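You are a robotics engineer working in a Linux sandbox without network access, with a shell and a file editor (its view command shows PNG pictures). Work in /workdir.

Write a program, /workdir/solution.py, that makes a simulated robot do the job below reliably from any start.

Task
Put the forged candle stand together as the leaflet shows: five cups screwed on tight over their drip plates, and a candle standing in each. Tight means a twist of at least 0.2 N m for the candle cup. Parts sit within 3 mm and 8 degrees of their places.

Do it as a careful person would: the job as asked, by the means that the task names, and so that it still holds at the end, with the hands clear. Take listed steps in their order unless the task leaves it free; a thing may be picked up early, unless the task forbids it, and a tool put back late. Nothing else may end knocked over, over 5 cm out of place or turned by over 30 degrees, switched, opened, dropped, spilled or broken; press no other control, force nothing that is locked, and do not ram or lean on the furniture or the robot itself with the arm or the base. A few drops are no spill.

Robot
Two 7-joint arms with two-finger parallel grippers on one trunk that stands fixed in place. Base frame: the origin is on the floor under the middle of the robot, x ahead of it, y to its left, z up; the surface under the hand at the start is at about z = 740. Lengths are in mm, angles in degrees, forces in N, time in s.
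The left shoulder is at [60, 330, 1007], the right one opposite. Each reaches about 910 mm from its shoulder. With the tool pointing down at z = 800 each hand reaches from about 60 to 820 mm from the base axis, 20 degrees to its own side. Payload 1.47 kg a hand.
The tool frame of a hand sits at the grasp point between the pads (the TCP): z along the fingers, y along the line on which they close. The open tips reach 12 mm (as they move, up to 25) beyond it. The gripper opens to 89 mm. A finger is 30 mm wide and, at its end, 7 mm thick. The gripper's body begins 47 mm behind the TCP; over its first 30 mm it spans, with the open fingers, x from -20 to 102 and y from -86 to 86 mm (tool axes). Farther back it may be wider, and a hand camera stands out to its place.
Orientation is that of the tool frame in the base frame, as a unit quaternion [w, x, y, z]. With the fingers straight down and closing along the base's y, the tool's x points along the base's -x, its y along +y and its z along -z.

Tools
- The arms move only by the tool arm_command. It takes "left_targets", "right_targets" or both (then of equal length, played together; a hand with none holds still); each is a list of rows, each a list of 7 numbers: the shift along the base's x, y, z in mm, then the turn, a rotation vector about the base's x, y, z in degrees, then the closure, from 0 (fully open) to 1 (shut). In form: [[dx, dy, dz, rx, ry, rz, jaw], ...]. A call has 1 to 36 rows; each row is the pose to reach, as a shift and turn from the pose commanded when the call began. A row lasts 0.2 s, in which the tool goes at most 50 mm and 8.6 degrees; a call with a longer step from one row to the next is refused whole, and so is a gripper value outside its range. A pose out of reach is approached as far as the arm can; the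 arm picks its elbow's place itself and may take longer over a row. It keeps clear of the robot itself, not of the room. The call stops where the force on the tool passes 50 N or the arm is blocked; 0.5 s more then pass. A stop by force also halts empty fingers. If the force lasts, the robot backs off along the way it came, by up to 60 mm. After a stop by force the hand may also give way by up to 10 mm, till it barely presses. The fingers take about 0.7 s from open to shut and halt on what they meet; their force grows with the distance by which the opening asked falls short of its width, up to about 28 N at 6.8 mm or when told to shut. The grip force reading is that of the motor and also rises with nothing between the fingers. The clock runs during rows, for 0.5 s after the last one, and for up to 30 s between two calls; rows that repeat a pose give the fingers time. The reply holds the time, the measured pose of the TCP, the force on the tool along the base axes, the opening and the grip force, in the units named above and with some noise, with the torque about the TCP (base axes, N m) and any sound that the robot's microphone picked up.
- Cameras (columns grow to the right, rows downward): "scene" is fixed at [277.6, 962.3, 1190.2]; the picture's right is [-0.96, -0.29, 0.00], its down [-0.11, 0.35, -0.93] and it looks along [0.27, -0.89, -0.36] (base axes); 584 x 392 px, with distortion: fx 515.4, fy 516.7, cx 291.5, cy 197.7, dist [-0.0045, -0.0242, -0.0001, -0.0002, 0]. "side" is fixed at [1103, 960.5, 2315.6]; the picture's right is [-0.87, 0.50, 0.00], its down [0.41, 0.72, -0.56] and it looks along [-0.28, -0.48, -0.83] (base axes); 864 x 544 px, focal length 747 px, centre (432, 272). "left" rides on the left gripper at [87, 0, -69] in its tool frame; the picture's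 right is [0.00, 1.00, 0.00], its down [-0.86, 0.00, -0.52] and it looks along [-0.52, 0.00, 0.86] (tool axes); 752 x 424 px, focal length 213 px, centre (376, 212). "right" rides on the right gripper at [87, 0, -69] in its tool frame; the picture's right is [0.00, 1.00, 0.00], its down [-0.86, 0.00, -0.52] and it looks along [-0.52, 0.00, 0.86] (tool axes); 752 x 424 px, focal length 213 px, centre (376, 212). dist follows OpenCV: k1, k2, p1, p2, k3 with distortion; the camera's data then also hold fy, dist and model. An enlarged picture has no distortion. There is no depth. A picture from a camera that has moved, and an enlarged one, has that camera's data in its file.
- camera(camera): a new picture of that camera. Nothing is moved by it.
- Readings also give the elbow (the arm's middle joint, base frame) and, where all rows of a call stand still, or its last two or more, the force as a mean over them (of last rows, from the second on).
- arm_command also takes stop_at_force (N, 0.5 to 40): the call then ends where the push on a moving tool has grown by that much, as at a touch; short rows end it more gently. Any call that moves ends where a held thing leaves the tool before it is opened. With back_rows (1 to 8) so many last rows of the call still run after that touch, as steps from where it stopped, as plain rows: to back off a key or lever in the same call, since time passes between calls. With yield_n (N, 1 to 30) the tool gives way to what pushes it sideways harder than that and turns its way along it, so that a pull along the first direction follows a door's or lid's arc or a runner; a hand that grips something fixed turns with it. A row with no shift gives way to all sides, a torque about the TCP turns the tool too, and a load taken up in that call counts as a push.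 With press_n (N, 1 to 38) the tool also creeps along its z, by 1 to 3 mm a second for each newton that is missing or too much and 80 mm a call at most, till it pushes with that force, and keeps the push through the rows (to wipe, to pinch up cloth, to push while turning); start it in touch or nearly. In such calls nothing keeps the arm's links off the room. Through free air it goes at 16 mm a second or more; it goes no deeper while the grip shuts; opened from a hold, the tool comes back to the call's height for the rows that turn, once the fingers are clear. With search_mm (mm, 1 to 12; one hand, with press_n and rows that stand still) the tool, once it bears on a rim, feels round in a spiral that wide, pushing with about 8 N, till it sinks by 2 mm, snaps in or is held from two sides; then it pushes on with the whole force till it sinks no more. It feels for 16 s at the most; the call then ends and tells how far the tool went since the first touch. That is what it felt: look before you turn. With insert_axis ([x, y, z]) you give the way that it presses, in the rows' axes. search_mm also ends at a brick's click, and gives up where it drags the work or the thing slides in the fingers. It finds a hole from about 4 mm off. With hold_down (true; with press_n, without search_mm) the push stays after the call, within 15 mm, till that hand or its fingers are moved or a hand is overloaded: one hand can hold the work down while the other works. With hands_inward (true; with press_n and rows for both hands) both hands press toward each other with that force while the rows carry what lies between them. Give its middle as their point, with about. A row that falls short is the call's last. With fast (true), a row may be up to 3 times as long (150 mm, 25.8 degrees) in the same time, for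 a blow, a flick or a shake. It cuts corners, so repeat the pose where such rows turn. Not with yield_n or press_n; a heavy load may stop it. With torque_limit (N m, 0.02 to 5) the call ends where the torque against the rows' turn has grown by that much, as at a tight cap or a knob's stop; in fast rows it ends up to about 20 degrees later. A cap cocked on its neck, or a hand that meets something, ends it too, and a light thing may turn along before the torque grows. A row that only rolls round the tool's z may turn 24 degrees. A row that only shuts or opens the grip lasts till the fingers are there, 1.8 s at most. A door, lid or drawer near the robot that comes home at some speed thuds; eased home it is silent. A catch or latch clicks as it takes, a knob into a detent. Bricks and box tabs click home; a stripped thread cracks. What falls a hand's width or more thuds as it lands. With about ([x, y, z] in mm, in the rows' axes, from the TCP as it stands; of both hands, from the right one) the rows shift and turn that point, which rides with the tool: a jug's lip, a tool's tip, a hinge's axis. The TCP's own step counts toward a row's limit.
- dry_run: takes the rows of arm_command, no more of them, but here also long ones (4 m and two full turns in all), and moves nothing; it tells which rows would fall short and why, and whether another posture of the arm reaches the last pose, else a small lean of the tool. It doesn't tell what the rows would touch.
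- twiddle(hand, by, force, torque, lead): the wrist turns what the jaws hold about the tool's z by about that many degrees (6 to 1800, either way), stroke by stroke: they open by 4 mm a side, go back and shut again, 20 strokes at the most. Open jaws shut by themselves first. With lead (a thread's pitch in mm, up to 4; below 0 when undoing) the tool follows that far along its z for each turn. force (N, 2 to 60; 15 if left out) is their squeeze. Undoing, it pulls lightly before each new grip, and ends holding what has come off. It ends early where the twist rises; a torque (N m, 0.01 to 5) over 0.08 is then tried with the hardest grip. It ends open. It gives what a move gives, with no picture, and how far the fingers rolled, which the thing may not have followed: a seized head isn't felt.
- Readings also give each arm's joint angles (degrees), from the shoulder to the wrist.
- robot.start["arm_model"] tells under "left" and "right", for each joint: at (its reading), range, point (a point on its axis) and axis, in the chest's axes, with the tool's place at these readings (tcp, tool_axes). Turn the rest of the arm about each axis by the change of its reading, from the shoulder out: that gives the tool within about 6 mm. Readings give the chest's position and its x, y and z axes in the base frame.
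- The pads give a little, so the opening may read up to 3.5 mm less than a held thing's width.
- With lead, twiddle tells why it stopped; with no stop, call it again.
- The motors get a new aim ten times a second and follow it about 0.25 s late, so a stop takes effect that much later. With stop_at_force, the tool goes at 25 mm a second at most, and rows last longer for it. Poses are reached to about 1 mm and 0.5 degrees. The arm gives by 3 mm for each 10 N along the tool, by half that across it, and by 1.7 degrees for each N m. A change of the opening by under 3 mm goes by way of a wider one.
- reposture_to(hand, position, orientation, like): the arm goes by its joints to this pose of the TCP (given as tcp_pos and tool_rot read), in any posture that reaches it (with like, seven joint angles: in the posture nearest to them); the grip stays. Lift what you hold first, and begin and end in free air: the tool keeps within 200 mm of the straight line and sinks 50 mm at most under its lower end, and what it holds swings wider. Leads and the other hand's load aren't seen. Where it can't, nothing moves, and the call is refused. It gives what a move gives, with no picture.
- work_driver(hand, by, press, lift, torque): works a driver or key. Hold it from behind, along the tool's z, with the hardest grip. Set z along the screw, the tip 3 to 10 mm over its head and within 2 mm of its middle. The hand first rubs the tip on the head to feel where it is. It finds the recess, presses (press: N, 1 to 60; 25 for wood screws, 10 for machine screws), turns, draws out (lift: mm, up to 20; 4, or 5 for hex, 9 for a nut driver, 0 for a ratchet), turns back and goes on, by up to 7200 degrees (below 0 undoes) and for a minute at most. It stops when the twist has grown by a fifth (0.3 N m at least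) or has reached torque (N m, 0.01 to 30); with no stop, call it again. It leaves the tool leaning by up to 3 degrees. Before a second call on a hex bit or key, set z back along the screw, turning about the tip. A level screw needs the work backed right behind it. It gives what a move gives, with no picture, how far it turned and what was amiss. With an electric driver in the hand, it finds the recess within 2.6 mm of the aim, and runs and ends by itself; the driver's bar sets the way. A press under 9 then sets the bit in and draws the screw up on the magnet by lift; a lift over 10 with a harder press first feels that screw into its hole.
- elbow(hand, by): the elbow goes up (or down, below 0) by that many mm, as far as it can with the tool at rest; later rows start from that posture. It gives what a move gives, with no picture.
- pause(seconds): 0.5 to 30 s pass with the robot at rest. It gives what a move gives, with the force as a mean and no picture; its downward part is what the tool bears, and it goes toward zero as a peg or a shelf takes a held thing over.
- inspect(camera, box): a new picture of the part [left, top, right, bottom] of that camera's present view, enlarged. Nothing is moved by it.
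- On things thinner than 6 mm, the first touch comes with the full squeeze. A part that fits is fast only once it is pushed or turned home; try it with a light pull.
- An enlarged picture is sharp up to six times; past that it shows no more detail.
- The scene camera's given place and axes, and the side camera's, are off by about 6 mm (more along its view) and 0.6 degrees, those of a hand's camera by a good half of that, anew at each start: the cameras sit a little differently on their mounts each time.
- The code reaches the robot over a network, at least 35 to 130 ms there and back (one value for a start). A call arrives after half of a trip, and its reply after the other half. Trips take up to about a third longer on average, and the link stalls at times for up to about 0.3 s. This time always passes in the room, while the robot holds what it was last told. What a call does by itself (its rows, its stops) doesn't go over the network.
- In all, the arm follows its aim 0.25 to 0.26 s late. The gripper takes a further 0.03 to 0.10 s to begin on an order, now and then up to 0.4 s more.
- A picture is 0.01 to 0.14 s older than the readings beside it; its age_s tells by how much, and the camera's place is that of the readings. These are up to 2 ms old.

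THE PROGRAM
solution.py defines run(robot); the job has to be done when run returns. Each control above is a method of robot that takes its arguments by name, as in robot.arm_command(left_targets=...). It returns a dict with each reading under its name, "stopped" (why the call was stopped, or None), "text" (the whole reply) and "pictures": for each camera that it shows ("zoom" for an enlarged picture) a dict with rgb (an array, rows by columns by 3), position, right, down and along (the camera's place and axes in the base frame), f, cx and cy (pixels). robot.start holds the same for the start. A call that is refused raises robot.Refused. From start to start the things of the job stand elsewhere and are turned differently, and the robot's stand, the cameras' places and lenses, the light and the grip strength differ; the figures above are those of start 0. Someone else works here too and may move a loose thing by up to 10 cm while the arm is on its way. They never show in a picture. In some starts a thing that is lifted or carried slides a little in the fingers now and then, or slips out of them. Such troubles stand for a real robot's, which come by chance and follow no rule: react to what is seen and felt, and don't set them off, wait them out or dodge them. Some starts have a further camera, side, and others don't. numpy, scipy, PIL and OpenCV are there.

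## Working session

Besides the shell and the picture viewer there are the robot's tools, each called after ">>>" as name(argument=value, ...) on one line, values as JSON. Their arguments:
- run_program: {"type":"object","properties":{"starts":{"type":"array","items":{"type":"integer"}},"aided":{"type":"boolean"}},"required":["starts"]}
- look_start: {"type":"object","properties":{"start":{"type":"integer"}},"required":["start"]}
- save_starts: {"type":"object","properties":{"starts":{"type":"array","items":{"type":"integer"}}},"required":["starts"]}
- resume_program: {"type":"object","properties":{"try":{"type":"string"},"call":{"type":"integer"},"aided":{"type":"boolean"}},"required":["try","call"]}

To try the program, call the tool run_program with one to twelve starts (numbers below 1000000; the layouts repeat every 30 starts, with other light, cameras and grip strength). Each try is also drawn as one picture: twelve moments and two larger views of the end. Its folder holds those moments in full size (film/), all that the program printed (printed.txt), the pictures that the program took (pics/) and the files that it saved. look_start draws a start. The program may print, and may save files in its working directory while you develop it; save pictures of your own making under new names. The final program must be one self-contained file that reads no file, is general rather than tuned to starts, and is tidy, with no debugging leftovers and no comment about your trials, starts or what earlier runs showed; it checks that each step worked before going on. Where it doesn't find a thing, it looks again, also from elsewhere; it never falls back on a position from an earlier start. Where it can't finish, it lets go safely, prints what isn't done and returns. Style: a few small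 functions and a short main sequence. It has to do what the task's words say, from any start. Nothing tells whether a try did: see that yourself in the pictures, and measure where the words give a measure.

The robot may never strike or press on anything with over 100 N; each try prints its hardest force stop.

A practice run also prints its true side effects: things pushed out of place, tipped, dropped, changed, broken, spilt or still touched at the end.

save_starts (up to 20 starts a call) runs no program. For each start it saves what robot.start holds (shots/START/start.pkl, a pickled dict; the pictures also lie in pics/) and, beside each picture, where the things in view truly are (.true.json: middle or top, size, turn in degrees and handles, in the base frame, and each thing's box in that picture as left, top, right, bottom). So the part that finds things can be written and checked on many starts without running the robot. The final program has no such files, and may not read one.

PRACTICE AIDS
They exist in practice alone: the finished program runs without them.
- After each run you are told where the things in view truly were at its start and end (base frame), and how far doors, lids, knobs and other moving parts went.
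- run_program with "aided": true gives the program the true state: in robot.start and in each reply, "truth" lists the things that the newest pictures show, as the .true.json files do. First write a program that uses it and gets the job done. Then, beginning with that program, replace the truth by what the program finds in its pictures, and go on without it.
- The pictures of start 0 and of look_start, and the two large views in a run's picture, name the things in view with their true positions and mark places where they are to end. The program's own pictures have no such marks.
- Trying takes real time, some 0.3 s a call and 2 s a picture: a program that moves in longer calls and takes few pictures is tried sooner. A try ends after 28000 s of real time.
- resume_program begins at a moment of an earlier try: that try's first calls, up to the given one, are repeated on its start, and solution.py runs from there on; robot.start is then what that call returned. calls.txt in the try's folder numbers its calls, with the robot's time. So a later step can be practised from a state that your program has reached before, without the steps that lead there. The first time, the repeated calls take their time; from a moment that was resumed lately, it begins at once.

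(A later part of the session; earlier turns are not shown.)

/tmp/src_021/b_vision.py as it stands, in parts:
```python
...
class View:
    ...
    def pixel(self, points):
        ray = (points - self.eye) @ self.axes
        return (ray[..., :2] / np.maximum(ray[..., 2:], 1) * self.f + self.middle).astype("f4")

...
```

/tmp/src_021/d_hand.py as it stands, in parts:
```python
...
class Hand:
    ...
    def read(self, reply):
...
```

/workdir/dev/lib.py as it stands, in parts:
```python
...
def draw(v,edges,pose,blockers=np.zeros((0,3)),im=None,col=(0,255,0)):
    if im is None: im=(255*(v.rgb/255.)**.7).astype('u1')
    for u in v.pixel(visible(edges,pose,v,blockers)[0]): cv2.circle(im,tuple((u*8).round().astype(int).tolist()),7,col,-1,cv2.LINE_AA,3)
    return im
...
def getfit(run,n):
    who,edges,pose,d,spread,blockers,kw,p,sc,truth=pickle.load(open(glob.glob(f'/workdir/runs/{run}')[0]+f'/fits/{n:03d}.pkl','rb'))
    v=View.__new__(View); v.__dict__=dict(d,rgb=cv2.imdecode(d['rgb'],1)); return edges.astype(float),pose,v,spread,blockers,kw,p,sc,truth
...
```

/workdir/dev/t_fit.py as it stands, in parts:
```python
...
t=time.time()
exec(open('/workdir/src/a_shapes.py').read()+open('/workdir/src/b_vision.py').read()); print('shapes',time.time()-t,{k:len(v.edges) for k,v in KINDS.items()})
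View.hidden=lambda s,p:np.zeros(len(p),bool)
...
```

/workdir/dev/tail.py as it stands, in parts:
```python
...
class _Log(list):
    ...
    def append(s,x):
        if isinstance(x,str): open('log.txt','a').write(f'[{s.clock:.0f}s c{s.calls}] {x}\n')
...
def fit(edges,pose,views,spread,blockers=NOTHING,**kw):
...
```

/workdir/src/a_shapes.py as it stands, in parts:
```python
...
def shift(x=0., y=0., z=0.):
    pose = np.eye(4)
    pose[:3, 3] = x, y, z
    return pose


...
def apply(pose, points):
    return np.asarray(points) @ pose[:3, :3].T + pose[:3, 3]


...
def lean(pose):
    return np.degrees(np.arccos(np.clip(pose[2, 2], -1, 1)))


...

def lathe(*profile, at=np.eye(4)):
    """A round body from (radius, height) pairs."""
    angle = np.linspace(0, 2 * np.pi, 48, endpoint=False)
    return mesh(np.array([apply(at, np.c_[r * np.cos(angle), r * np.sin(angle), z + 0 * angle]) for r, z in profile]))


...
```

```bash
cd /workdir && cat src/f_job.py && cat dev/tail.py dev/build.sh dev/lib.py dev/sum.py dev/fs.py
```

```text
# ---------------------------------------------------------------- the job

TORQUE = .35                                # N m; tight is 0.2 or more
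ON_SEAT = {"plate": 0, "cup": 1.5, "candle": 14}


def seats(stand):
    """The five seats in the stand's axes, the highest first."""
    found = [shift(z=190)]
    for name, (span, rise) in reversed(SEATS.items()):
        arm = (stand.places(name) or [spin(z=90 * (name == "short arm"))])[0]
        found += [shift(*apply(arm, (x, 0, 0))[:2], STACK[name] + rise) for x in (span, -span)]
    return found


def to_do(stand):
    """The parts that the stand still lacks, with their places, in the leaflet's order."""
    steps = [(name, shift(z=height) @ spin(z=90 * (name == "short arm"))) for name, height in STACK.items()]
    steps += [(name, shift(z=height) @ seat) for name, height in ON_SEAT.items()
              for seat in seats(stand)[::-1 if name == "candle" else 1]]
    return [step for step in steps if not stand.has(*step)]


def entry_height(name):
    """How far over its place a part first meets the post, stud or cup that guides it."""
    return KINDS["foot"].height - STACK[name] if name in STACK else {"plate": 10, "cup": 8.5, "candle": 21.5}[name]


def fetch(scene, name, place):
    """Picks up such a part in a way that suits its place; first brings it within reach if need be."""
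    goal = scene.stand.pose @ place
    lowest = shift(z=max(entry_height(name) - KINDS[name].grip - 52, 0)) @ goal
    for _ in range(4):
        things = sorted((thing for thing in scene.loose if thing.name == name),
                        key=lambda thing: np.linalg.norm(thing.pose[:2, 3] - goal[:2, 3]))
        if not things:
            raise Trouble(f"no {name} in sight")
        for thing in things:
            rise = goal[2, 3] + entry_height(name) + 28 - lowest[2, 3]
            plan = plan_carry(scene, thing, lowest, rise, (0,) if name == "cup" else TILTS)
            if plan:
                pick_up(scene, thing, plan)
                return plan.hand, place @ np.linalg.inv(lowest) @ plan.goal
        if not any(park(scene, thing) for thing in things):
            if name not in SEATS:
                break
            bring_arm_in(scene, things[0])
    raise Trouble(f"no hand can take the {name}")


def line_up(scene, hand, place):
    """Holds the part over its place and looks at both. Returns the place as seen."""
    thing, stand = hand.held, scene.stand
    entry, seen = entry_height(thing.name), stand.pose
    depth = {"plate": 15, "cup": 4.5, "candle": 3}.get(thing.name, 40)
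    offset = stand.edges[:, :3] - apply(place, (0, 0, thing.kind.height * (place[2, 2] < 0))) - entry * UP
    guide = stand.edges[(np.linalg.norm(offset[:, :2], axis=1) < 28) & (offset[:, 2] > -depth)]
    for _ in range(3):
        goal = seen @ place
        hover = shift(z=entry + 28) @ goal @ np.linalg.inv(hand.hold)
        if np.linalg.norm(hover[:3, 3] - hand.pose[:3, 3]) > 70:
            scene.travel(hand, hover)
        else:
            hand.move(hover)
        held = thing.points()
        view = hand.look(np.r_[held[np.linalg.norm(held - hand.pose[:3, 3], axis=1) < 75], apply(seen, guide[:, :3])])
        change = check_hold(hand, view)
        seen, score = fit(stand.edges if thing.name in STACK else guide, seen, [view], (10, 10, 1, 0, 0, 0),
                          thing.points(), blurs=(3, 1, .4, 0), trust=.05)
        if score < .35:
            raise Trouble("the stand is not where it was")
        if max(change, np.linalg.norm((seen @ place - goal)[:3, 3])) < 4:
            break
    return seen @ place


def lower(scene, hand, place):
    """Lowers the held part over its guide, as far as the hand can follow it."""
    name = hand.held.name
    entry = entry_height(name)
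    for _ in range(4):
        goal = line_up(scene, hand, place)
        tool = goal @ np.linalg.inv(hand.hold)
        top = apply(np.linalg.inv(tool), scene.stand.pose[:3, 3] + KINDS["foot"].height * UP)
        end = max((top[2] + 42) / tool[2, 2], -1) if name in STACK else -2
        for height in (entry + 12, entry + 3):
            hand.move(shift(z=height) @ tool)
        hand.move(shift(z=end) @ tool, touch=15 if name in STACK else 5)
        left = hand.pose[2, 3] - tool[2, 3]
        LOG.append(f"lower {name}: entry {entry} end {end:.1f} left {left:.1f} miss {step_between(tool, hand.pose)} F {hand.force}")
        if left < max(end, 0) + {"cup": 6, "candle": 8}.get(name, 4):
            return
        hand.move(shift(z=entry + 20) @ tool, pace=15)
    raise Trouble(f"the {name} does not go on")


def screw(hand):
    """Turns the cup between the fingers until it is tight."""
    cup, hand.held = hand.held, None
    if lean(hand.pose) < 178.5:
        hand.grip(cup.kind.width + 12)
        hand.move(aim((*cup.pose[:2, 3], hand.pose[2, 3]), heading(hand.pose[:, 1]) + 90))
    for _ in range(4):
        text = hand.call("twiddle", hand=hand.side, by=1440, lead=1, torque=TORQUE)["text"]
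        LOG.append("twiddle " + text.split("]]")[-1].replace("\n", " | ") + f" z {hand.pose[2, 3]:.1f}")
        hand.jaw = float(1 - hand.width / 89)
        if "torque asked for" in text:
            return
    raise Trouble("the cup does not get tight")


def confirm(scene, name, place):
    """Looks, from a second side if need be, whether such a part sits on the place, and records that."""
    stand, edges = scene.stand, KINDS[name].edges
    edges = edges[edges[:, 2] > 24] if name == "candle" else edges
    others = [part for part in stand.parts if part[1] is not place]
    stand.load(others)
    goal, blockers = stand.pose @ place, stand.points()
    stand.load([*others, (name, place)])
    points, tilt = apply(goal, edges[:, :3]), 10 * (name == "plate") + 4 * (name in SEATS or name == "candle")
    for away in (0, 100):
        view = watch(scene, points.mean(0), 40, 170, away).look(points)
        pose, score = fit(edges, goal, [view], (2, 2, 12, tilt, tilt, 6 * (name in SEATS)), blockers, blurs=(3, 1, 0), trust=.05)
        off = step_between(goal, pose)
        LOG.append(f"confirm {name}: score {score:.2f} off {off}")
        if score > .4 and off[2] < 3 + 3 * (name == "cup") and lean(pose) < 6:
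            stand.load([*others, (name, place @ spin(z=off[5]) if name in SEATS else place)])
            return True
    stand.load(others)
    return False


def mount(scene, name, place):
    """Puts one part on its place and checks that it sits there."""
    hand, held_place = fetch(scene, name, place)
    scene.pending = name, place
    lower(scene, hand, held_place)
    if name == "cup":
        screw(hand)
    let_go(hand, 40)
    if not confirm(scene, name, place):
        raise Trouble(f"the {name} does not sit on its place")
    scene.pending = None


def review(scene):
    """Checks the stand: the part last handled may have gone on after all, and a plate or candle may have come off."""
    stand = scene.stand
    if scene.pending and confirm(scene, *scene.pending) and scene.pending[0] == "cup":
        cup = Thing("cup", stand.pose @ scene.pending[1])
        _, hand, hold = min(ranked(scene, cup, grasps(cup, 0), scene.fixed), key=first)
        take(scene, hand, cup, hold)
        screw(hand)
        let_go(hand, 40)
    scene.pending = None
    for name, place in stand.parts:
        if name == "candle" or name == "plate" and not stand.has("cup", place):
            confirm(scene, name, place)


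def survey(scene):
    """Finds the stand and all that is not yet on it; looks again from elsewhere if something is missing."""
    views = []
    for offset in (0, 40):
        views += [view for hand in scene.hands for view in scene.look_round(hand, offset)]
        votes = scene.map_table(views)
        if not scene.find_stand(views, votes):
            continue
        if not scene.stand.places("long arm"):
            look_down_post(scene)
        review(scene)
        wanted = Counter(name for name, _ in to_do(scene.stand))
        scene.loose = search(views, votes, wanted, [scene.stand])
        if len(scene.loose) == sum(wanted.values()):
            return
    if not scene.stand:
        raise Trouble("the foot is not in sight")


def assemble(scene):
    """Puts on all that the stand lacks, then checks it."""
    if not scene.stand.parts:
        bring_foot_in(scene)
    while to_do(scene.stand):
        mount(scene, *to_do(scene.stand)[0])
    review(scene)
    if to_do(scene.stand):
        raise Trouble("a candle has come off")


def run(robot):
    scene = Scene(robot)
    for _ in range(8):
        try:
            free_hands(scene)
            survey(scene)
            assemble(scene)
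            break
        except Trouble as trouble:
            print("Trouble:", trouble)
            LOG.append(f"TROUBLE {trouble}")
    try:
        free_hands(scene)
    except Trouble as trouble:
        print("Trouble:", trouble)
    lacking = [name for name, _ in to_do(scene.stand)] if scene.stand else ["everything"]
    print("Not done: " + ", ".join(lacking) if lacking else "The candle stand is together.")

# ---- development harness
import os as _os, time as _time, pickle as _pickle, traceback as _tb
np.set_printoptions(suppress=True,precision=1,linewidth=250)
class _Log(list):
    clock=0; calls=0; pics=0
    def append(s,x):
        if isinstance(x,str): open('log.txt','a').write(f'[{s.clock:.0f}s c{s.calls}] {x}\n')
LOG=_Log()
class _Robot:
    def __init__(s,r): s.r=r; s.start=r.start; s.Refused=r.Refused
    def __getattr__(s,k):
        def f(**kw):
            r=getattr(s.r,k)(**kw); LOG.calls+=1; LOG.clock=r.get('clock',LOG.clock)
            if r.get('pictures'): LOG.pics+=1; LOG.truth=r.get('truth')
            if k=='arm_command':
                side='left' if 'left_targets' in kw else 'right'; rows=kw[side+'_targets']
                extra=' | '.join(l for l in r['text'].split('\n') if not l.startswith(('left_','right_','chest','clock')) and 'joints allow' not in l)
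                open('moves.txt','a').write(f"[{LOG.clock:.0f}s c{LOG.calls}] {side} n={len(rows)} {np.array(rows[-1])} -> {r[side+'_tcp_pos']} w={r[side+'_grip_width']} F={r[side+'_contact_force']} T={r[side+'_wrist_torque']} q={np.round(r[side+'_joint angles']).astype(int)} {extra}\n")
                if extra and 'as much as was asked' not in extra: LOG.append('NOTE '+extra[:200])
            return r
        return f
_fit=fit
def fit(edges,pose,views,spread,blockers=NOTHING,**kw):
    p,sc=_fit(edges,pose,views,spread,blockers,**kw)
    import sys; who=sys._getframe(1).f_code.co_name
    if len(views)==1 and who!='<genexpr>':
        v=views[0]; n=len(_os.listdir('fits'))//2
        LOG.append(f'  fit#{n} {who} {sc:.2f} at {p[:3,3]} moved {step_between(pose,p)}')
        im=(255*(v.rgb/255.)**.7).astype('u1')
        for u in v.pixel(visible(edges,p,v,blockers)[0]): cv2.circle(im,tuple((u*8).round().astype(int).tolist()),8,(0,255,0),-1,cv2.LINE_AA,3)
        cv2.putText(im,f'{n} {who} {sc:.2f}',(5,25),0,.9,(255,0,0),2); cv2.imwrite(f'fits/{n:03d}.jpg',im[...,::-1])
        d=dict(v.__dict__,fields={},rgb=cv2.imencode('.jpg',v.rgb,[1,97])[1])
        _pickle.dump((who,edges.astype('f4'),pose,d,spread,blockers[np.linalg.norm(blockers-v.eye,axis=1)<300].astype('f4'),kw,p,sc,getattr(LOG,'truth',None)),open(f'fits/{n:03d}.pkl','wb'))
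    return p,sc
_ft=fit_turned
def fit_turned(e,p,v,*a):
    r=_ft(e,p,v,*a)
    if len(v)==1: LOG.append(f'  turned {r[1]:.2f} yaw {heading(r[0][:,0]):.1f}')
    return r
def _wrap(name,text):
    f=globals()[name]
    def g(*a,**k):
        LOG.append(name+' '+text(*a,**k)); return f(*a,**k)
    globals()[name]=g
def _tool(p): return f'{p[:3,3]} yaw {wrap(heading(p[:3,1])+90):.0f} tilt {180-lean(p):.0f}'
_wrap('take',lambda sc,h,t,hold:f'{t.name} {h.side} '+_tool(t.pose@np.linalg.inv(hold)))
_wrap('put_down',lambda sc,h,g:f'{h.held.name} at {g[:3,3]}')
def _state(sc): return dict(stand=sc.stand and (sc.stand.pose,sc.stand.parts),loose=[(t.name,t.pose) for t in sc.loose],fixed=sc.fixed,spots=sc.spots,reserved=sc.reserved,pending=sc.pending,hands=[(h.mount,h.bias,h.lag,h.jaw) for h in sc.hands])
def restore(sc,f):
    d=_pickle.load(open(f,'rb')); sc.stand=Thing('foot',d['stand'][0]); sc.stand.load(d['stand'][1])
    sc.loose=[Thing(*a) for a in d['loose']]; sc.fixed,sc.spots,sc.reserved,sc.pending=d['fixed'],d['spots'],d['reserved'],d.get('pending')
    for h,v in zip(sc.hands,d['hands']): h.mount,h.bias,h.lag,h.jaw=v
def _save(sc,*a):
    _pickle.dump(_state(sc),open(f'state_{LOG.calls}.pkl','wb')); return f'{a[0] if a else ""} cpu {_time.process_time():.0f}'
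for _n in ('mount','bring_foot_in','free_hands'): _wrap(_n,_save)
def resumed(robot,run,call):
    LOG.calls=call; r=robot.pause(seconds=.5); lens=_pickle.load(open('/workdir/shots/0/start.pkl','rb'))['pictures']; robot.start=dict(r,pictures=lens)
    sc=Scene(robot); restore(sc,f'/workdir/runs/{run}/state_{call}.pkl')
    for h in sc.hands: h.read(r)
    return sc
_vote=vote
def vote(views):
    _pickle.dump([dict(v.__dict__,fields={}) for v in views],open(f'views_{LOG.calls}.pkl','wb')); return _vote(views)
_search=search
def search(views,votes,wanted,known):
    F=_search(views,votes,wanted,known); low=sorted(F,key=lambda t:t.score)[:3]
    LOG.append(f'found {len(F)} of {sum(wanted.values())} lacking {dict(wanted-Counter(t.name for t in F))} lowest '+'; '.join(f'{t.name} {t.pose[:3,3].round().astype(int)} {lean(t.pose):.0f} {t.score:.2f}' for t in low)); return F
_run=run
def run(robot):
    _os.makedirs('fits',exist_ok=True)
    try: globals().get('experiment',_run)(_Robot(robot))
    except Exception: LOG.append('CRASH '+' | '.join(l.strip() for l in _tb.format_exc().split('\n') if l.startswith(('  File',)) or l[:1].isalpha() or l[:1]=='<')[-400:].replace('File "solution.py", ','')); print('crash')
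    import resource; LOG.append(f'end cpu {_time.process_time():.0f} rss {resource.getrusage(0).ru_maxrss//1024}')
cd /workdir; cat src/[a-y]_*.py dev/tail.py $1 > solution.py; python3 -m py_compile solution.py
import glob,pickle,os,sys,time; sys.path.insert(0,"/workdir/dev")
exec(''.join(open(f).read() for f in sorted(glob.glob('/workdir/src/[a-y]_*.py'))))
np.set_printoptions(suppress=True,precision=2,linewidth=200)
NAMES={'candle stand foot':'foot','twisted sleeve':'sleeve','long scrolled arm':'long arm','short scrolled arm':'short arm','brass collar':'collar','bright spindle':'spindle','drip plate':'plate','candle':'candle'}
def load(s,key='a'):
    f=sorted(glob.glob(f'/workdir/runs/*_start{s}/survey.pkl'))[-1]; S=pickle.load(open(f,'rb')); c=f.replace('survey','mount2')
    if not os.path.exists(c): pickle.dump({k:calibrate([View(p,np.zeros(6),9) for p in S['a'][k]]) for k in('left','right')},open(c,'wb'))
    M=pickle.load(open(c,'rb'))
    if key not in S: return None,None
    return [View(p,M[k],p.get('width',9)) for k in M for p in S[key][k]],S[key]['truth']
def draw(v,edges,pose,blockers=np.zeros((0,3)),im=None,col=(0,255,0)):
    if im is None: im=(255*(v.rgb/255.)**.7).astype('u1')
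    for u in v.pixel(visible(edges,pose,v,blockers)[0]): cv2.circle(im,tuple((u*8).round().astype(int).tolist()),7,col,-1,cv2.LINE_AA,3)
    return im
def sheet(ims,cols=2,sc=1.,f='/tmp/m.png'):
    W,H=int(752*sc),int(424*sc); o=[]
    for i in ims:
        k=min(W/i.shape[1],H/i.shape[0]); i=cv2.resize(i,None,fx=k,fy=k,interpolation=cv2.INTER_AREA)[:H,:W]; c=np.zeros((H,W,3),'u1'); c[:i.shape[0],:i.shape[1]]=i; o.append(c)
    while len(o)%cols: o.append(o[0]*0)
    cv2.imwrite(f,np.vstack([np.hstack(o[i:i+cols]) for i in range(0,len(o),cols)])[...,::-1])
LOG=[]
def getfit(run,n):
    who,edges,pose,d,spread,blockers,kw,p,sc,truth=pickle.load(open(glob.glob(f'/workdir/runs/{run}')[0]+f'/fits/{n:03d}.pkl','rb'))
    v=View.__new__(View); v.__dict__=dict(d,rgb=cv2.imdecode(d['rgb'],1)); return edges.astype(float),pose,v,spread,blockers,kw,p,sc,truth
def getviews(f):
    out=[]
    for d in pickle.load(open(f,'rb')): v=View.__new__(View); v.__dict__=d; out.append(v)
    return out
def rectify(v,pose,R,k,g=.7):
    y,x=np.mgrid[R:-R:-1/k,-R:R:1/k]; return cv2.remap((255*(v.rgb/255.)**g).astype('u1'),v.pixel(apply(pose,np.dstack([x,y,0*x]))),None,2)
"""short summary of the newest run (or the given ones)"""
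import sys,glob,re,os,numpy as np
runs=sys.argv[1:] or [sorted(os.listdir('/workdir/runs'))[-1][:3]]
for d in sorted((d for r in runs for d in glob.glob(f'/workdir/runs/{r}*' if '_' not in r else f'/workdir/runs/{r}')),key=lambda d:(d.split('/')[-1][:3],int(d.split('start')[1]))):
    if not os.path.exists(d+'/log.txt'): print(d,'no log'); continue
    L=open(d+'/log.txt').read().split('\n'); sc={}; last=''
    print('##',d.split('/')[-1],[l for l in L if l][-1][:60])
    for l in L:
        m=re.search(r'fit#(\d+) (\w+) (-?[\d.]+)',l)
        if re.search(r'\] (mount|take) ',l): last=l.split('] ')[1].split()[1]
        if m: sc.setdefault(m[2],[]).append((float(m[3]),m[1],last))
        m=re.search(r'lower (.*): entry ([\d.]+) end (\S+) left (\S+)',l)
        bad=m and float(m[4])>max(float(m[3]),0)+{'cup':5,'candle':2.5}.get(m[1],2.5)
        m=re.search(r'found (\d+) of (\d+)',l)
        if bad or m and (m[1]!=m[2] or float(l.split()[-1])<.9) or any(k in l for k in('TROUBLE','CRASH','NOTE')): print('  ',re.sub(r' +',' ',l)[:330 if 'CRASH' in l else 170])
    tw=[]; t=0
    for l in L:
        m=re.search(r'twiddle.*rolled: (\S+)',l)
        if m:
            t+=float(m[1])
            if 'stopped' in l: tw.append(f'{t:.0f}'+('' if 'torque asked' in l else '?')); t=0
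    print('   low:',' '.join(f'{k[:5]} {min(v)[0]:.2f}#{min(v)[1]}{min(v)[2][:4]}' for k,v in sc.items()),'turns',*tw)
import sys,glob,cv2,numpy as np
run=sys.argv[1]; d=glob.glob(f'/workdir/runs/{run}')[0]; cols=int(sys.argv[2]); ims=[]
ids=[k for a in sys.argv[3:] for k in (range(int(a.split('-')[0]),int(a.split('-')[1])+1) if '-' in a else [int(a)])]
W=min(1500//cols,752); H=W*424//752
for k in ids: ims.append(cv2.resize(cv2.imread(f'{d}/fits/{k:03d}.jpg'),(W,H),interpolation=cv2.INTER_AREA))
while len(ims)%cols: ims.append(ims[0]*0)
cv2.imwrite('/tmp/m.png',np.vstack([np.hstack(ims[i:i+cols]) for i in range(0,len(ims),cols)]))
```

```bash
cd /workdir && ls runs | tail -30; grep -n -i "candle" runs/024_start0/log.txt | head -20; grep -n "fit#" runs/024_start0/log.txt | tail -60 | cut -c1-140
```

```text
013_start10
013_start11
013_start2
013_start3
013_start4
013_start5
013_start6
013_start7
013_start8
013_start9
014_start0
015_start0
015_start1
015_start2
015_start3
015_start4
015_start5
015_start6
015_start7
015_start8
015_start9
016_start0
017_start0
018_start0
019_start0
020_start0
021_start0
022_start0
023_start0
024_start0
10:[144s c72] found 20 of 20 lacking {} lowest candle [526 325 745] 5 0.65; candle [524 381 745] 5 0.67; candle [531 211 745] 4 0.79
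153:[908s c422] found 8 of 8 lacking {} lowest candle [524 381 745] 5 0.67; candle [526 324 745] 5 0.69; candle [531 211 745] 4 0.74
194:[1252s c503] mount candle cpu 121
195:[1252s c503] take candle right [529.8 153.2 812. ] yaw 60 tilt 0
199:[1270s c515] lower candle: entry 21.5 end -2.0 left -0.1 miss [-0.2 -0.4 -0.1 -0.2  0.3 -0.3] F [-0.1 -0.2  0.5]
202:[1282s c525] confirm candle: score 0.89 off [ 1.4  1.3  2.  -0.3  0.4 -0. ]
203:[1282s c525] mount candle cpu 124
204:[1282s c525] take candle right [525.9 207.9 815.1] yaw 45 tilt 15
208:[1301s c537] lower candle: entry 21.5 end -2.0 left 0.3 miss [-0.   0.   0.3 -0.   0.1  0.1] F [-0.2  0.8  0. ]
210:[1305s c541] confirm candle: score 0.44 off [ 0.7 -0.1 -2.2 -0.2  0.1  0. ]
211:[1305s c541] mount candle cpu 126
212:[1305s c541] take candle left [525.5 265.8 811.9] yaw -45 tilt 0
215:[1328s c552] TROUBLE the candle has moved in the fingers
217:[1329s c553] put_down candle at [346.  90. 740.]
220:[1425s c594] confirm candle: score 0.00 off [ -0.3   0.6 -12.    0.2   0.6  -0. ]
222:[1429s c596] confirm candle: score 0.17 off [-0.2  1.  -6.8  0.7  0.2  0. ]
224:[1433s c598] confirm candle: score 0.40 off [-0.2  1.1 -0.1  1.   1.1  0. ]
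226:[1437s c600] confirm candle: score 0.59 off [-2.5  1.7  2.1 -0.1  2.2  0. ]
228:[1440s c602] confirm candle: score 0.74 off [-0.4  1.9  1.   1.   0.7  0. ]
229:[1440s c602] found 3 of 3 lacking {} lowest candle [524 381 745] 6 0.64; candle [524 323 745] 2 0.67; candle [343  89 745] 1 0.89
192:[1252s c503]   fit#88 confirm 1.04 at [287.4 -38.4 873.6] moved [0.3 0.2 0.1 0.  0.  0. ]
196:[1257s c506]   fit#89 sight 0.81 at [532.1 155.3 745. ] moved [ 2.5  2.1  0.   1.7 -1.1  0. ]
197:[1266s c512]   fit#90 check_hold 0.83 at [283.6 -41.4 935.3] moved [-2.9 -3.9  0.  -1.9  1.5 -0.1]
198:[1266s c512]   fit#91 line_up 0.97 at [ 383.8 -117.9  739.8] moved [ 0.3  0.3 -0.2  0.   0.   0. ]
201:[1282s c525]   fit#92 confirm 0.89 at [288.5 -37.3 888. ] moved [ 1.4  1.3  2.  -0.3  0.4 -0. ]
205:[1287s c528]   fit#93 sight 0.74 at [528.2 207.4 745. ] moved [-2.5 -3.6 -0.1 -2.5  3.3  0. ]
206:[1297s c534]   fit#94 check_hold 0.72 at [ 478.7 -197.1  935.8] moved [-0.6  0.9 -0.2  1.4  0.4  0.3]
207:[1297s c534]   fit#95 line_up 1.03 at [ 383.9 -118.   740.1] moved [0.4 0.2 0.1 0.  0.  0. ]
209:[1305s c541]   fit#96 confirm 0.44 at [ 480.7 -197.9  883.8] moved [ 0.7 -0.1 -2.2 -0.2  0.1  0. ]
213:[1315s c545]   fit#97 sight 0.99 at [526.4 264.  745. ] moved [-1.3 -4.6 -0.1 -3.3  1.4 -0. ]
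214:[1328s c552]   fit#98 check_hold 0.32 at [ 324.3 -183.1  972. ] moved [-3.4  3.6 -0.   3.5  3.  -0.1]
219:[1425s c594]   fit#99 confirm 0.00 at [ 327.4 -185.7  910. ] moved [ -0.3   0.6 -12.    0.2   0.6  -0. ]
221:[1429s c596]   fit#100 confirm 0.17 at [ 327.5 -185.3  915.2] moved [-0.2  1.  -6.8  0.7  0.2  0. ]
223:[1433s c598]   fit#101 confirm 0.40 at [286.7 -37.6 885.9] moved [-0.2  1.1 -0.1  1.   1.1  0. ]
225:[1437s c600]   fit#102 confirm 0.59 at [284.3 -37.1 888.1] moved [-2.5  1.7  2.1 -0.1  2.2  0. ]
227:[1440s c602]   fit#103 confirm 0.74 at [ 479.5 -195.7  887. ] moved [-0.4  1.9  1.   1.   0.7  0. ]
232:[1448s c605]   fit#104 sight 0.61 at [345.2  90.4 745. ] moved [ 2.4  1.4  0.  -1.2 -0.5  0. ]
233:[1458s c611]   fit#105 check_hold 0.62 at [ 325.  -188.1  969. ] moved [-2.2 -2.2 -3.7 -1.2  1.   0.1]
234:[1458s c611]   fit#106 line_up 1.03 at [ 383.4 -118.1  739.9] moved [ 0.1  0.1 -0.1  0.   0.   0. ]
236:[1466s c618]   fit#107 confirm 0.81 at [ 331.4 -184.7  922.9] moved [ 3.6  1.6  0.9  0.8 -1.4 -0. ]
240:[1475s c622]   fit#108 sight 0.96 at [524.6 319.3 745. ] moved [ 0.5 -3.3 -0.  -2.5  0.2  0. ]
241:[1484s c628]   fit#109 check_hold 0.55 at [433.5 -47.8 970.6] moved [-5.2  2.4 -1.2  0.6  2.5 -0. ]
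242:[1484s c628]   fit#110 line_up 0.98 at [ 383.6 -117.7  739.8] moved [ 0.2  0.4 -0.2  0.   0.   0. ]
243:[1487s c630]   fit#111 check_hold 0.60 at [437.8 -49.8 969.4] moved [-0.4 -0.  -0.9  0.1  0.4 -0.1]
244:[1487s c630]   fit#112 line_up 0.93 at [ 382.9 -118.1  739.7] moved [-0.6 -0.4 -0.1  0.   0.   0. ]
246:[1492s c636]   fit#113 check_hold 0.70 at [439.8 -50.5 973. ] moved [ 0.6 -0.4  0.9 -0.7 -0.9  0. ]
247:[1492s c636]   fit#114 line_up 0.87 at [ 383.3 -117.6  739.9] moved [-0.1  0.5 -0.1  0.   0.   0. ]
249:[1500s c643]   fit#115 confirm 0.61 at [439.7 -50.  921.1] moved [ 0.7  0.  -0.9  0.6  0.5  0. ]
253:[1508s c646]   fit#116 sight 0.80 at [519.5 377.1 744.9] moved [-4.9 -3.9 -0.3 -4.   4.   0. ]
254:[1520s c653]   fit#117 check_hold 0.26 at [ 382.2 -116.4  992.3] moved [-1.4  1.3 -0.5  0.4  0.8 -0. ]
259:[1620s c695]   fit#118 confirm 0.03 at [ 384.3 -119.2  934.8] moved [ 0.9 -1.2 -9.2 -0.8 -0.3  0. ]
261:[1625s c697]   fit#119 confirm 0.10 at [ 385.2 -117.7  937.4] moved [ 1.7  0.3 -6.6 -0.4 -0.9  0. ]
263:[1628s c699]   fit#120 confirm 0.40 at [287.5 -36.2 886.2] moved [0.7 2.5 0.2 2.  0.3 0. ]
265:[1631s c701]   fit#121 confirm 0.31 at [ 481.9 -195.8  881.5] moved [ 1.9  1.6 -4.5  0.7 -1.3  0. ]
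267:[1636s c703]   fit#122 confirm 0.39 at [ 479. -199.  882.] moved [-1.  -1.6 -4.  -2.   1.3 -0. ]
269:[1638s c705]   fit#123 confirm 0.38 at [ 330.5 -187.3  921.6] moved [ 2.6 -1.  -0.4 -2.1 -2.6  0. ]
271:[1643s c707]   fit#124 confirm 0.38 at [ 328.5 -183.9  919.7] moved [ 0.7  2.4 -2.3  0.9 -1.   0. ]
273:[1646s c709]   fit#125 confirm 0.76 at [438.8 -48.3 923.8] moved [-0.3  1.5  1.8  0.4  0.4  0. ]
277:[1722s c742]   fit#126 confirm 0.54 at [289.2 -37.7 887.5] moved [ 1.8  0.7  1.5  0.8 -1.   0. ]
279:[1725s c744]   fit#127 confirm 0.54 at [438.5 -49.9 923.1] moved [-1.1  0.2  1.1  0.8  1.6 -0. ]
284:[1733s c747]   fit#128 sight 0.39 at [554.6  19.  745.2] moved [-4.9  4.4  0.2  2.7  4.   0. ]
288:[1825s c784]   fit#129 confirm 0.52 at [289.3 -37.8 887.3] moved [ 2.5  1.   1.3  0.7 -1.2  0. ]
290:[1829s c786]   fit#130 confirm 0.43 at [442.5 -53.9 921.2] moved [ 3.5 -4.  -0.8 -4.  -3.3  0. ]
294:[1910s c818]   fit#131 confirm 0.53 at [289.6 -38.  887.8] moved [ 2.2  0.7  1.8  0.8 -1.   0. ]
296:[1914s c820]   fit#132 confirm 0.34 at [441.5 -52.4 921.8] moved [ 2.  -2.2 -0.2 -2.7 -2.1 -0. ]
298:[1918s c822]   fit#133 confirm 0.76 at [439.7 -49.8 922. ] moved [0.2 0.4 0.  0.3 0.  0. ]
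303:[1926s c825]   fit#134 sight 0.38 at [555.3  22.  745.3] moved [-4.3  6.4  0.3  4.   3.8  0. ]
307:[2009s c862]   fit#135 confirm 0.52 at [289.7 -37.9 887.4] moved [ 2.8  0.9  1.4  0.6 -1.3  0. ]
309:[2013s c864]   fit#136 confirm 0.41 at [441.8 -51.1 921.6] moved [ 2.7 -1.3 -0.4 -1.7 -2.2 -0. ]
313:[2089s c896]   fit#137 confirm 0.35 at [289.5 -35.5 885.5] moved [ 2.2  3.2 -0.5  3.3 -1.3 -0. ]
315:[2093s c898]   fit#138 confirm 0.54 at [287.9 -37.5 885.8] moved [ 0.6  1.2 -0.2  0.5  0.   0. ]
317:[2096s c900]   fit#139 confirm 0.68 at [439.4 -48.8 921.9] moved [-0.   1.3 -0.1  1.1  0.7 -0. ]
322:[2103s c903]   fit#140 sight 0.40 at [555.   21.  745.2] moved [-4.6  5.7  0.2  3.8  4.  -0. ]
326:[2190s c940]   fit#141 confirm 0.52 at [289.5 -37.6 887. ] moved [ 2.5  1.2  1.   0.7 -1.2 -0. ]
328:[2193s c942]   fit#142 confirm 0.34 at [441.  -52.6 921.5] moved [ 1.8 -2.6 -0.5 -2.5 -1.9  0. ]
330:[2198s c944]   fit#143 confirm 0.63 at [437.9 -46.9 922.5] moved [-1.3  3.   0.5  1.9  1.3 -0. ]
334:[2285s c977]   fit#144 confirm 0.50 at [290.  -38.3 887.2] moved [ 2.7  0.6  1.2 -0.9 -1.4 -0. ]
336:[2289s c979]   fit#145 confirm 0.38 at [439.5 -49.4 923.1] moved [ 0.   0.7  1.1  1.   1.  -0. ]
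338:[2294s c981]   fit#146 confirm 0.83 at [438.4 -48.8 923.3] moved [-1.1  1.3  1.3  0.5  0.6 -0. ]
343:[2302s c984]   fit#147 sight 0.39 at [558.1  20.4 745.1] moved [-1.6  5.8  0.1  3.8  1.6 -0. ]
```

View /workdir/start0/pics/000_scene.png

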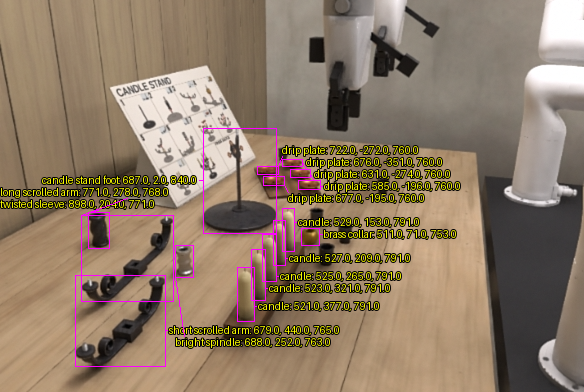

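```bash
cd /workdir && cat > /tmp/c.py <<'E'
exec(open('/workdir/dev/lib.py').read())
ims=[]
for n in (89,97,98,109,117,92,107,121,128):
    e,pose,v,spread,bl,kw,p,sc,tr=getfit('024_start0',n)
    uv=v.pixel(apply(p,e[:,:3])); lo=np.clip(uv.min(0)-40,0,None).astype(int); hi=(uv.max(0)+40).astype(int)
    ims.append((255*(v.rgb/255.)**.8).astype('u1')[lo[1]:hi[1],lo[0]:hi[0]])
W,H=480,400;o=[]
for i in ims:
    k=min(W/i.shape[1],H/i.shape[0]); i=cv2.resize(i,None,fx=k,fy=k,interpolation=cv2.INTER_CUBIC)[:H,:W]; c=np.zeros((H,W,3),'u1'); c[:i.shape[0],:i.shape[1]]=i; o.append(c)
cv2.imwrite('/tmp/m.png',np.vstack([np.hstack(o[i:i+3]) for i in (0,3,6)])[...,::-1])
E
python3 /tmp/c.py
```

```text
(no output)
```

View /tmp/m.png

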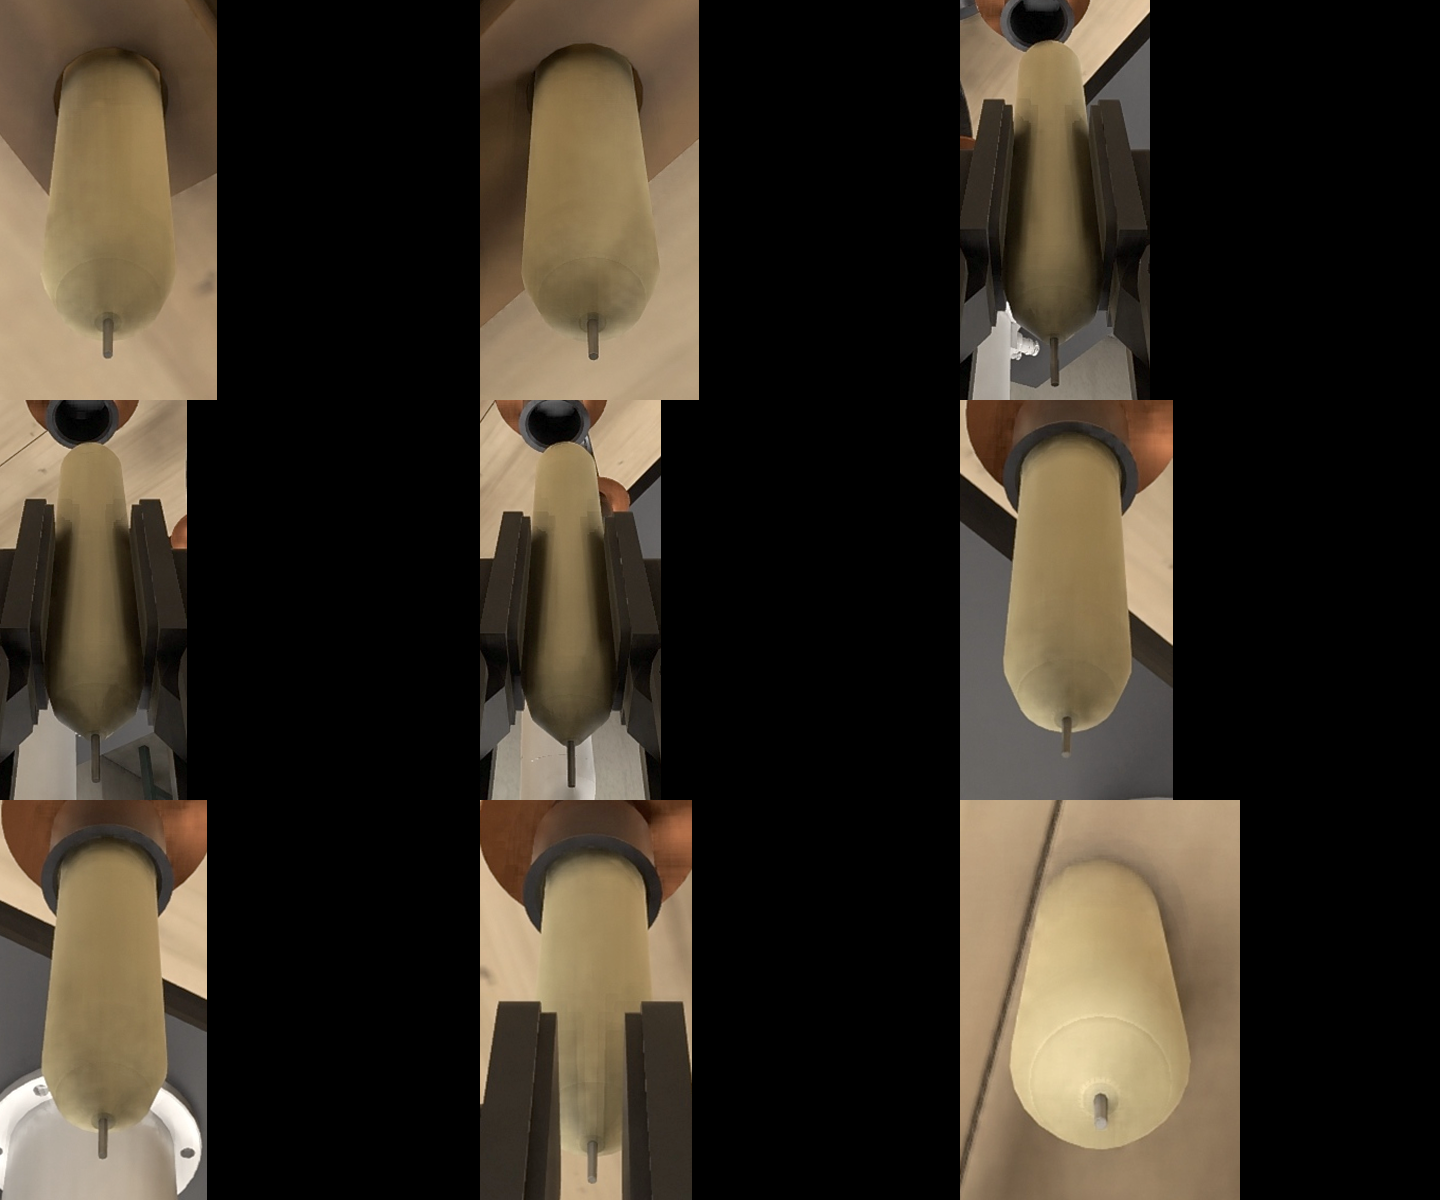

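```bash
cd /workdir && cat > /tmp/c2.py <<'E'
exec(open('/workdir/dev/lib.py').read())
# side rectification: plane through the axis, facing the camera
ims=[]
for n in (89,97,108,92,107,146,98,109,117):
    e,pose,v,spread,bl,kw,p,sc,tr=getfit('024_start0',n)
    c=[t for t in tr if t['name']=='candle'] if tr else []
    m=min(c,key=lambda t:np.linalg.norm(np.array(t['middle'])-apply(p,(0,0,46)))) if c else None
    print(n,p[:3,3],apply(p,(0,0,46)),m and (m['middle'],m['size'],{k:m[k] for k in m if k not in('middle','size','name','box')}),v.eye,v.f)
E
python3 /tmp/c2.py
```

```text
Traceback (most recent call last):
  File "/tmp/c2.py", line 7, in <module>
    m=min(c,key=lambda t:np.linalg.norm(np.array(t['middle'])-apply(p,(0,0,46)))) if c else None
      ~~~^^^^^^^^^^^^^^^^^^^^^^^^^^^^^^^^^^^^^^^^^^^^^^^^^^^^^^^^^^^^^^^^^^^^^^^^
  File "/tmp/c2.py", line 7, in <lambda>
    m=min(c,key=lambda t:np.linalg.norm(np.array(t['middle'])-apply(p,(0,0,46)))) if c else None
                                                 ~^^^^^^^^^^
KeyError: 'middle'
```

```bash
cd /workdir && cat > /tmp/c2.py <<'E'
exec(open('/workdir/dev/lib.py').read())
for n in (89,97,108,92,107,146,98,109,117):
    e,pose,v,spread,bl,kw,p,sc,tr=getfit('024_start0',n)
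    c=[t for t in tr if t['name']=='candle'] if tr else []
    print(n,apply(p,(0,0,46)),c[:1],v.eye,v.f)
E
python3 /tmp/c2.py | cut -c1-330
```

```text
89 [531.33 153.98 791.01] [{'name': 'candle', 'centre': [521.0, 377.0, 791.0], 'size': [21.0, 21.0, 92.0], 'yaw': -88.0, 'tilt': 0, 'foot_top_z': [745.0, 837.0]}] [576.25 228.72 941.95] 895.4
97 [525.82 264.45 790.98] [{'name': 'candle', 'centre': [521.0, 377.0, 791.0], 'size': [21.0, 21.0, 92.0], 'yaw': -88.0, 'tilt': 0, 'foot_top_z': [745.0, 837.0]}] [588.82 206.99 938.33] 901.1
108 [523.63 320.17 791.  ] [{'name': 'candle', 'centre': [520.0, 377.0, 791.0], 'size': [21.0, 21.0, 92.0], 'yaw': -88.0, 'tilt': 0, 'foot_top_z': [745.0, 837.0]}] [584.44 260.39 939.33] 895.4
92 [288.83 -37.06 933.96] [{'name': 'candle', 'centre': [521.0, 377.0, 791.0], 'size': [21.0, 21.0, 92.0], 'yaw': -88.0, 'tilt': 0, 'foot_top_z': [745.0, 837.0]}] [ 366.72   39.2  1083.86] 891.1
107 [ 330.23 -185.33  968.91] [{'name': 'candle', 'centre': [520.0, 377.0, 791.0], 'size': [21.0, 21.0, 92.0], 'yaw': -88.0, 'tilt': 0, 'foot_top_z': [745.0, 837.0]}] [ 424.55 -131.96 1118.94] 895.4
146 [438.93 -49.19 969.33] [{'name': 'candle', 'centre': [560.0, 14.0, 786.0], 'size': [21.0, 21.0, 92.0], 'yaw': -118.0, 'tilt': 0, 'foot_top_z': [740.0, 832.0]}] [ 361.7    28.62 1119.65] 895.4
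98 [ 326.88 -185.81 1017.85] [{'name': 'candle', 'centre': [520.0, 377.0, 791.0], 'size': [21.0, 21.0, 92.0], 'yaw': -88.0, 'tilt': 0, 'foot_top_z': [745.0, 837.0]}] [ 381.99 -253.32 1107.06] 432.3
109 [ 435.68  -48.03 1016.5 ] [{'name': 'candle', 'centre': [519.0, 377.0, 791.0], 'size': [21.0, 21.0, 92.0], 'yaw': -88.0, 'tilt': 0, 'foot_top_z': [745.0, 837.0]}] [ 508.33 -101.95 1106.09] 428.6
117 [ 382.81 -116.77 1038.3 ] [{'name': 'candle', 'centre': [383.0, -119.0, 1039.0], 'size': [21.0, 21.0, 92.0], 'yaw': -142.0, 'tilt': 3, 'foot_top_z': [993.0, 1086.0]}] [ 440.62 -188.53 1121.53] 412.9
```

```bash
cd /workdir && python3 - <<'E'
import re
s=open('src/a_shapes.py').read()
s=s.replace('''def lathe(*profile, at=np.eye(4)):
    """A round body from (radius, height) pairs."""
    angle = np.linspace(0, 2 * np.pi, 48, endpoint=False)''','''def lathe(*profile, at=np.eye(4), sides=48):
    """A round body from (radius, height) pairs."""
    angle = np.linspace(0, 2 * np.pi, sides, endpoint=False)''')
open('src/a_shapes.py','w').write(s)
E
cat > /tmp/c3.py <<'E'
exec(open('/workdir/dev/lib.py').read())
# radial profile seen as a silhouette: rectify on the plane through the axis that is square to the view's bearing
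ims=[]
for n in (89,97,108,92,107,146,117):
    e,pose,v,spread,bl,kw,p,sc,tr=getfit('024_start0',n)
    c=[t for t in tr if t['name']=='candle']
    m=min(c,key=lambda t:np.linalg.norm(np.array(t['centre'])-apply(p,(0,0,46))))
    print(n,apply(p,(0,0,46)),m['centre'],m['tilt'],m['foot_top_z'])
def model(q):
    r,rb,zb,z1,r2,z2,r3,rw,zw=q
    return np.vstack([lathe((rb,0),(r,zb),(r,z1),(r2,z2),(r3,92)),lathe((rw,92),(rw,zw),sides=10)])
data=[]
for n,z in ((89,745),(97,745),(108,745),(93,745),(116,745),(92,886),(107,922),(146,922),(128,740),(104,740),(125,922)):
    e,pose,v,spread,bl,kw,p,sc,tr=getfit('024_start0',n)
    c=[t for t in tr if t['name']=='candle']
    m=min(c,key=lambda t:np.linalg.norm(np.array(t['centre'])-apply(p,(0,0,46))))
    data.append([v,shift(*m['centre'][:2],z),z,bl])
q=np.array([10.5,9.8,3,80,8.5,87,2.2,.8,101.]); steps=np.array([.15,.3,1,1.5,.3,.7,.3,.1,.7])
def total(q,refit=False):
    E=model(q); s=[]
    for d in data:
        e=E[E[:,2]>(20 if d[2]>740 else -1)]
        p,sc=fit(e,d[1],[d[0]],(4,4,0,2.5*(d[2]>800),2.5*(d[2]>800),0) if refit else (.6,.6,0,0,0,0),blurs=(2,.6,0) if refit else (0,),size=60 if refit else 15)
        if refit: d[1]=p
        s.append(sc)
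    return np.array(s)
for it in range(3):
    s=total(q,True); print(q,s.mean(),s); best=total(q).mean()
    for k in range(len(q)):
        for sg in (1,-1):
            while 1:
                t=q.copy(); t[k]+=sg*steps[k]; b=total(t).mean()
                if b>best: best,q=b,t
                else: break
    steps*=.6
s=total(q,True); print(q,s.mean(),s)
ims=[]
for d in data[:3]+data[5:]:
    v=d[0]; E=model(q); im=draw(v,E,d[1]); uv=v.pixel(apply(d[1],E[:,:3])); lo=np.clip(uv.min(0)-30,0,None).astype(int); hi=(uv.max(0)+30).astype(int); ims.append(im[lo[1]:hi[1],lo[0]:hi[0]]); print(d[1][:3,3],lean(d[1]))
o=[]
for i in ims[:8]:
    k=min(350/i.shape[1],500/i.shape[0]); i=cv2.resize(i,None,fx=k,fy=k,interpolation=cv2.INTER_CUBIC)[:500,:350]; c=np.zeros((500,350,3),'u1'); c[:i.shape[0],:i.shape[1]]=i; o.append(c)
cv2.imwrite('/tmp/m.png',np.vstack([np.hstack(o[i:i+4]) for i in (0,4)])[...,::-1])
E
time python3 /tmp/c3.py
```

```text
89 [531.33 153.98 791.01] [529.0, 153.0, 791.0] 0 [745.0, 837.0]
97 [525.82 264.45 790.98] [525.0, 265.0, 791.0] 0 [745.0, 837.0]
108 [523.63 320.17 791.  ] [522.0, 321.0, 791.0] 0 [745.0, 837.0]
92 [288.83 -37.06 933.96] [287.0, -38.0, 932.0] 0 [886.0, 978.0]
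107 [ 330.23 -185.33  968.91] [327.0, -186.0, 968.0] 0 [922.0, 1014.0]
146 [438.93 -49.19 969.33] [439.0, -50.0, 968.0] 0 [922.0, 1014.0]
117 [ 382.81 -116.77 1038.3 ] [383.0, -119.0, 1039.0] 3 [993.0, 1086.0]
[ 10.5   9.8   3.   80.    8.5  87.    2.2   0.8 101. ] 0.5679991636283686 [0.47 0.64 0.56 0.42 0.56 0.49 0.62 0.71 0.48 0.55 0.75]
[10.65 10.7   3.   81.5   8.2  86.3   1.9   0.8  98.9 ] 0.6806581462419726 [0.61 0.67 0.6  0.65 0.59 0.54 0.85 0.88 0.58 0.61 0.91]
[10.65 10.52  2.4  79.7   8.2  86.3   2.08  0.8  98.9 ] 0.7493487193256686 [0.59 0.77 0.64 0.86 0.63 0.65 0.74 0.91 0.83 0.66 0.96]
[10.7  10.52  2.4  79.7   8.2  86.05  1.97  0.8  98.9 ] 0.7498593417723424 [0.67 0.75 0.62 0.88 0.6  0.62 0.79 0.85 0.83 0.66 0.99]
[530.64 152.81 745.  ] 0.0
[525.38 264.86 745.  ] 0.0
[522.91 320.83 745.  ] 0.0
[279.94 -44.16 886.37] 6.283090987564898
[ 327.29 -186.43  922.  ] 0.7059106859278141
[439.8  -50.17 922.  ] 0.4570001313390182
[560.93  13.87 740.  ] 0.0
[343.64  88.81 740.  ] 0.0
[439.15 -48.82 922.02] 1.4211652360562117
real	0m13.969s
user	0m13.015s
sys	0m0.218s
```

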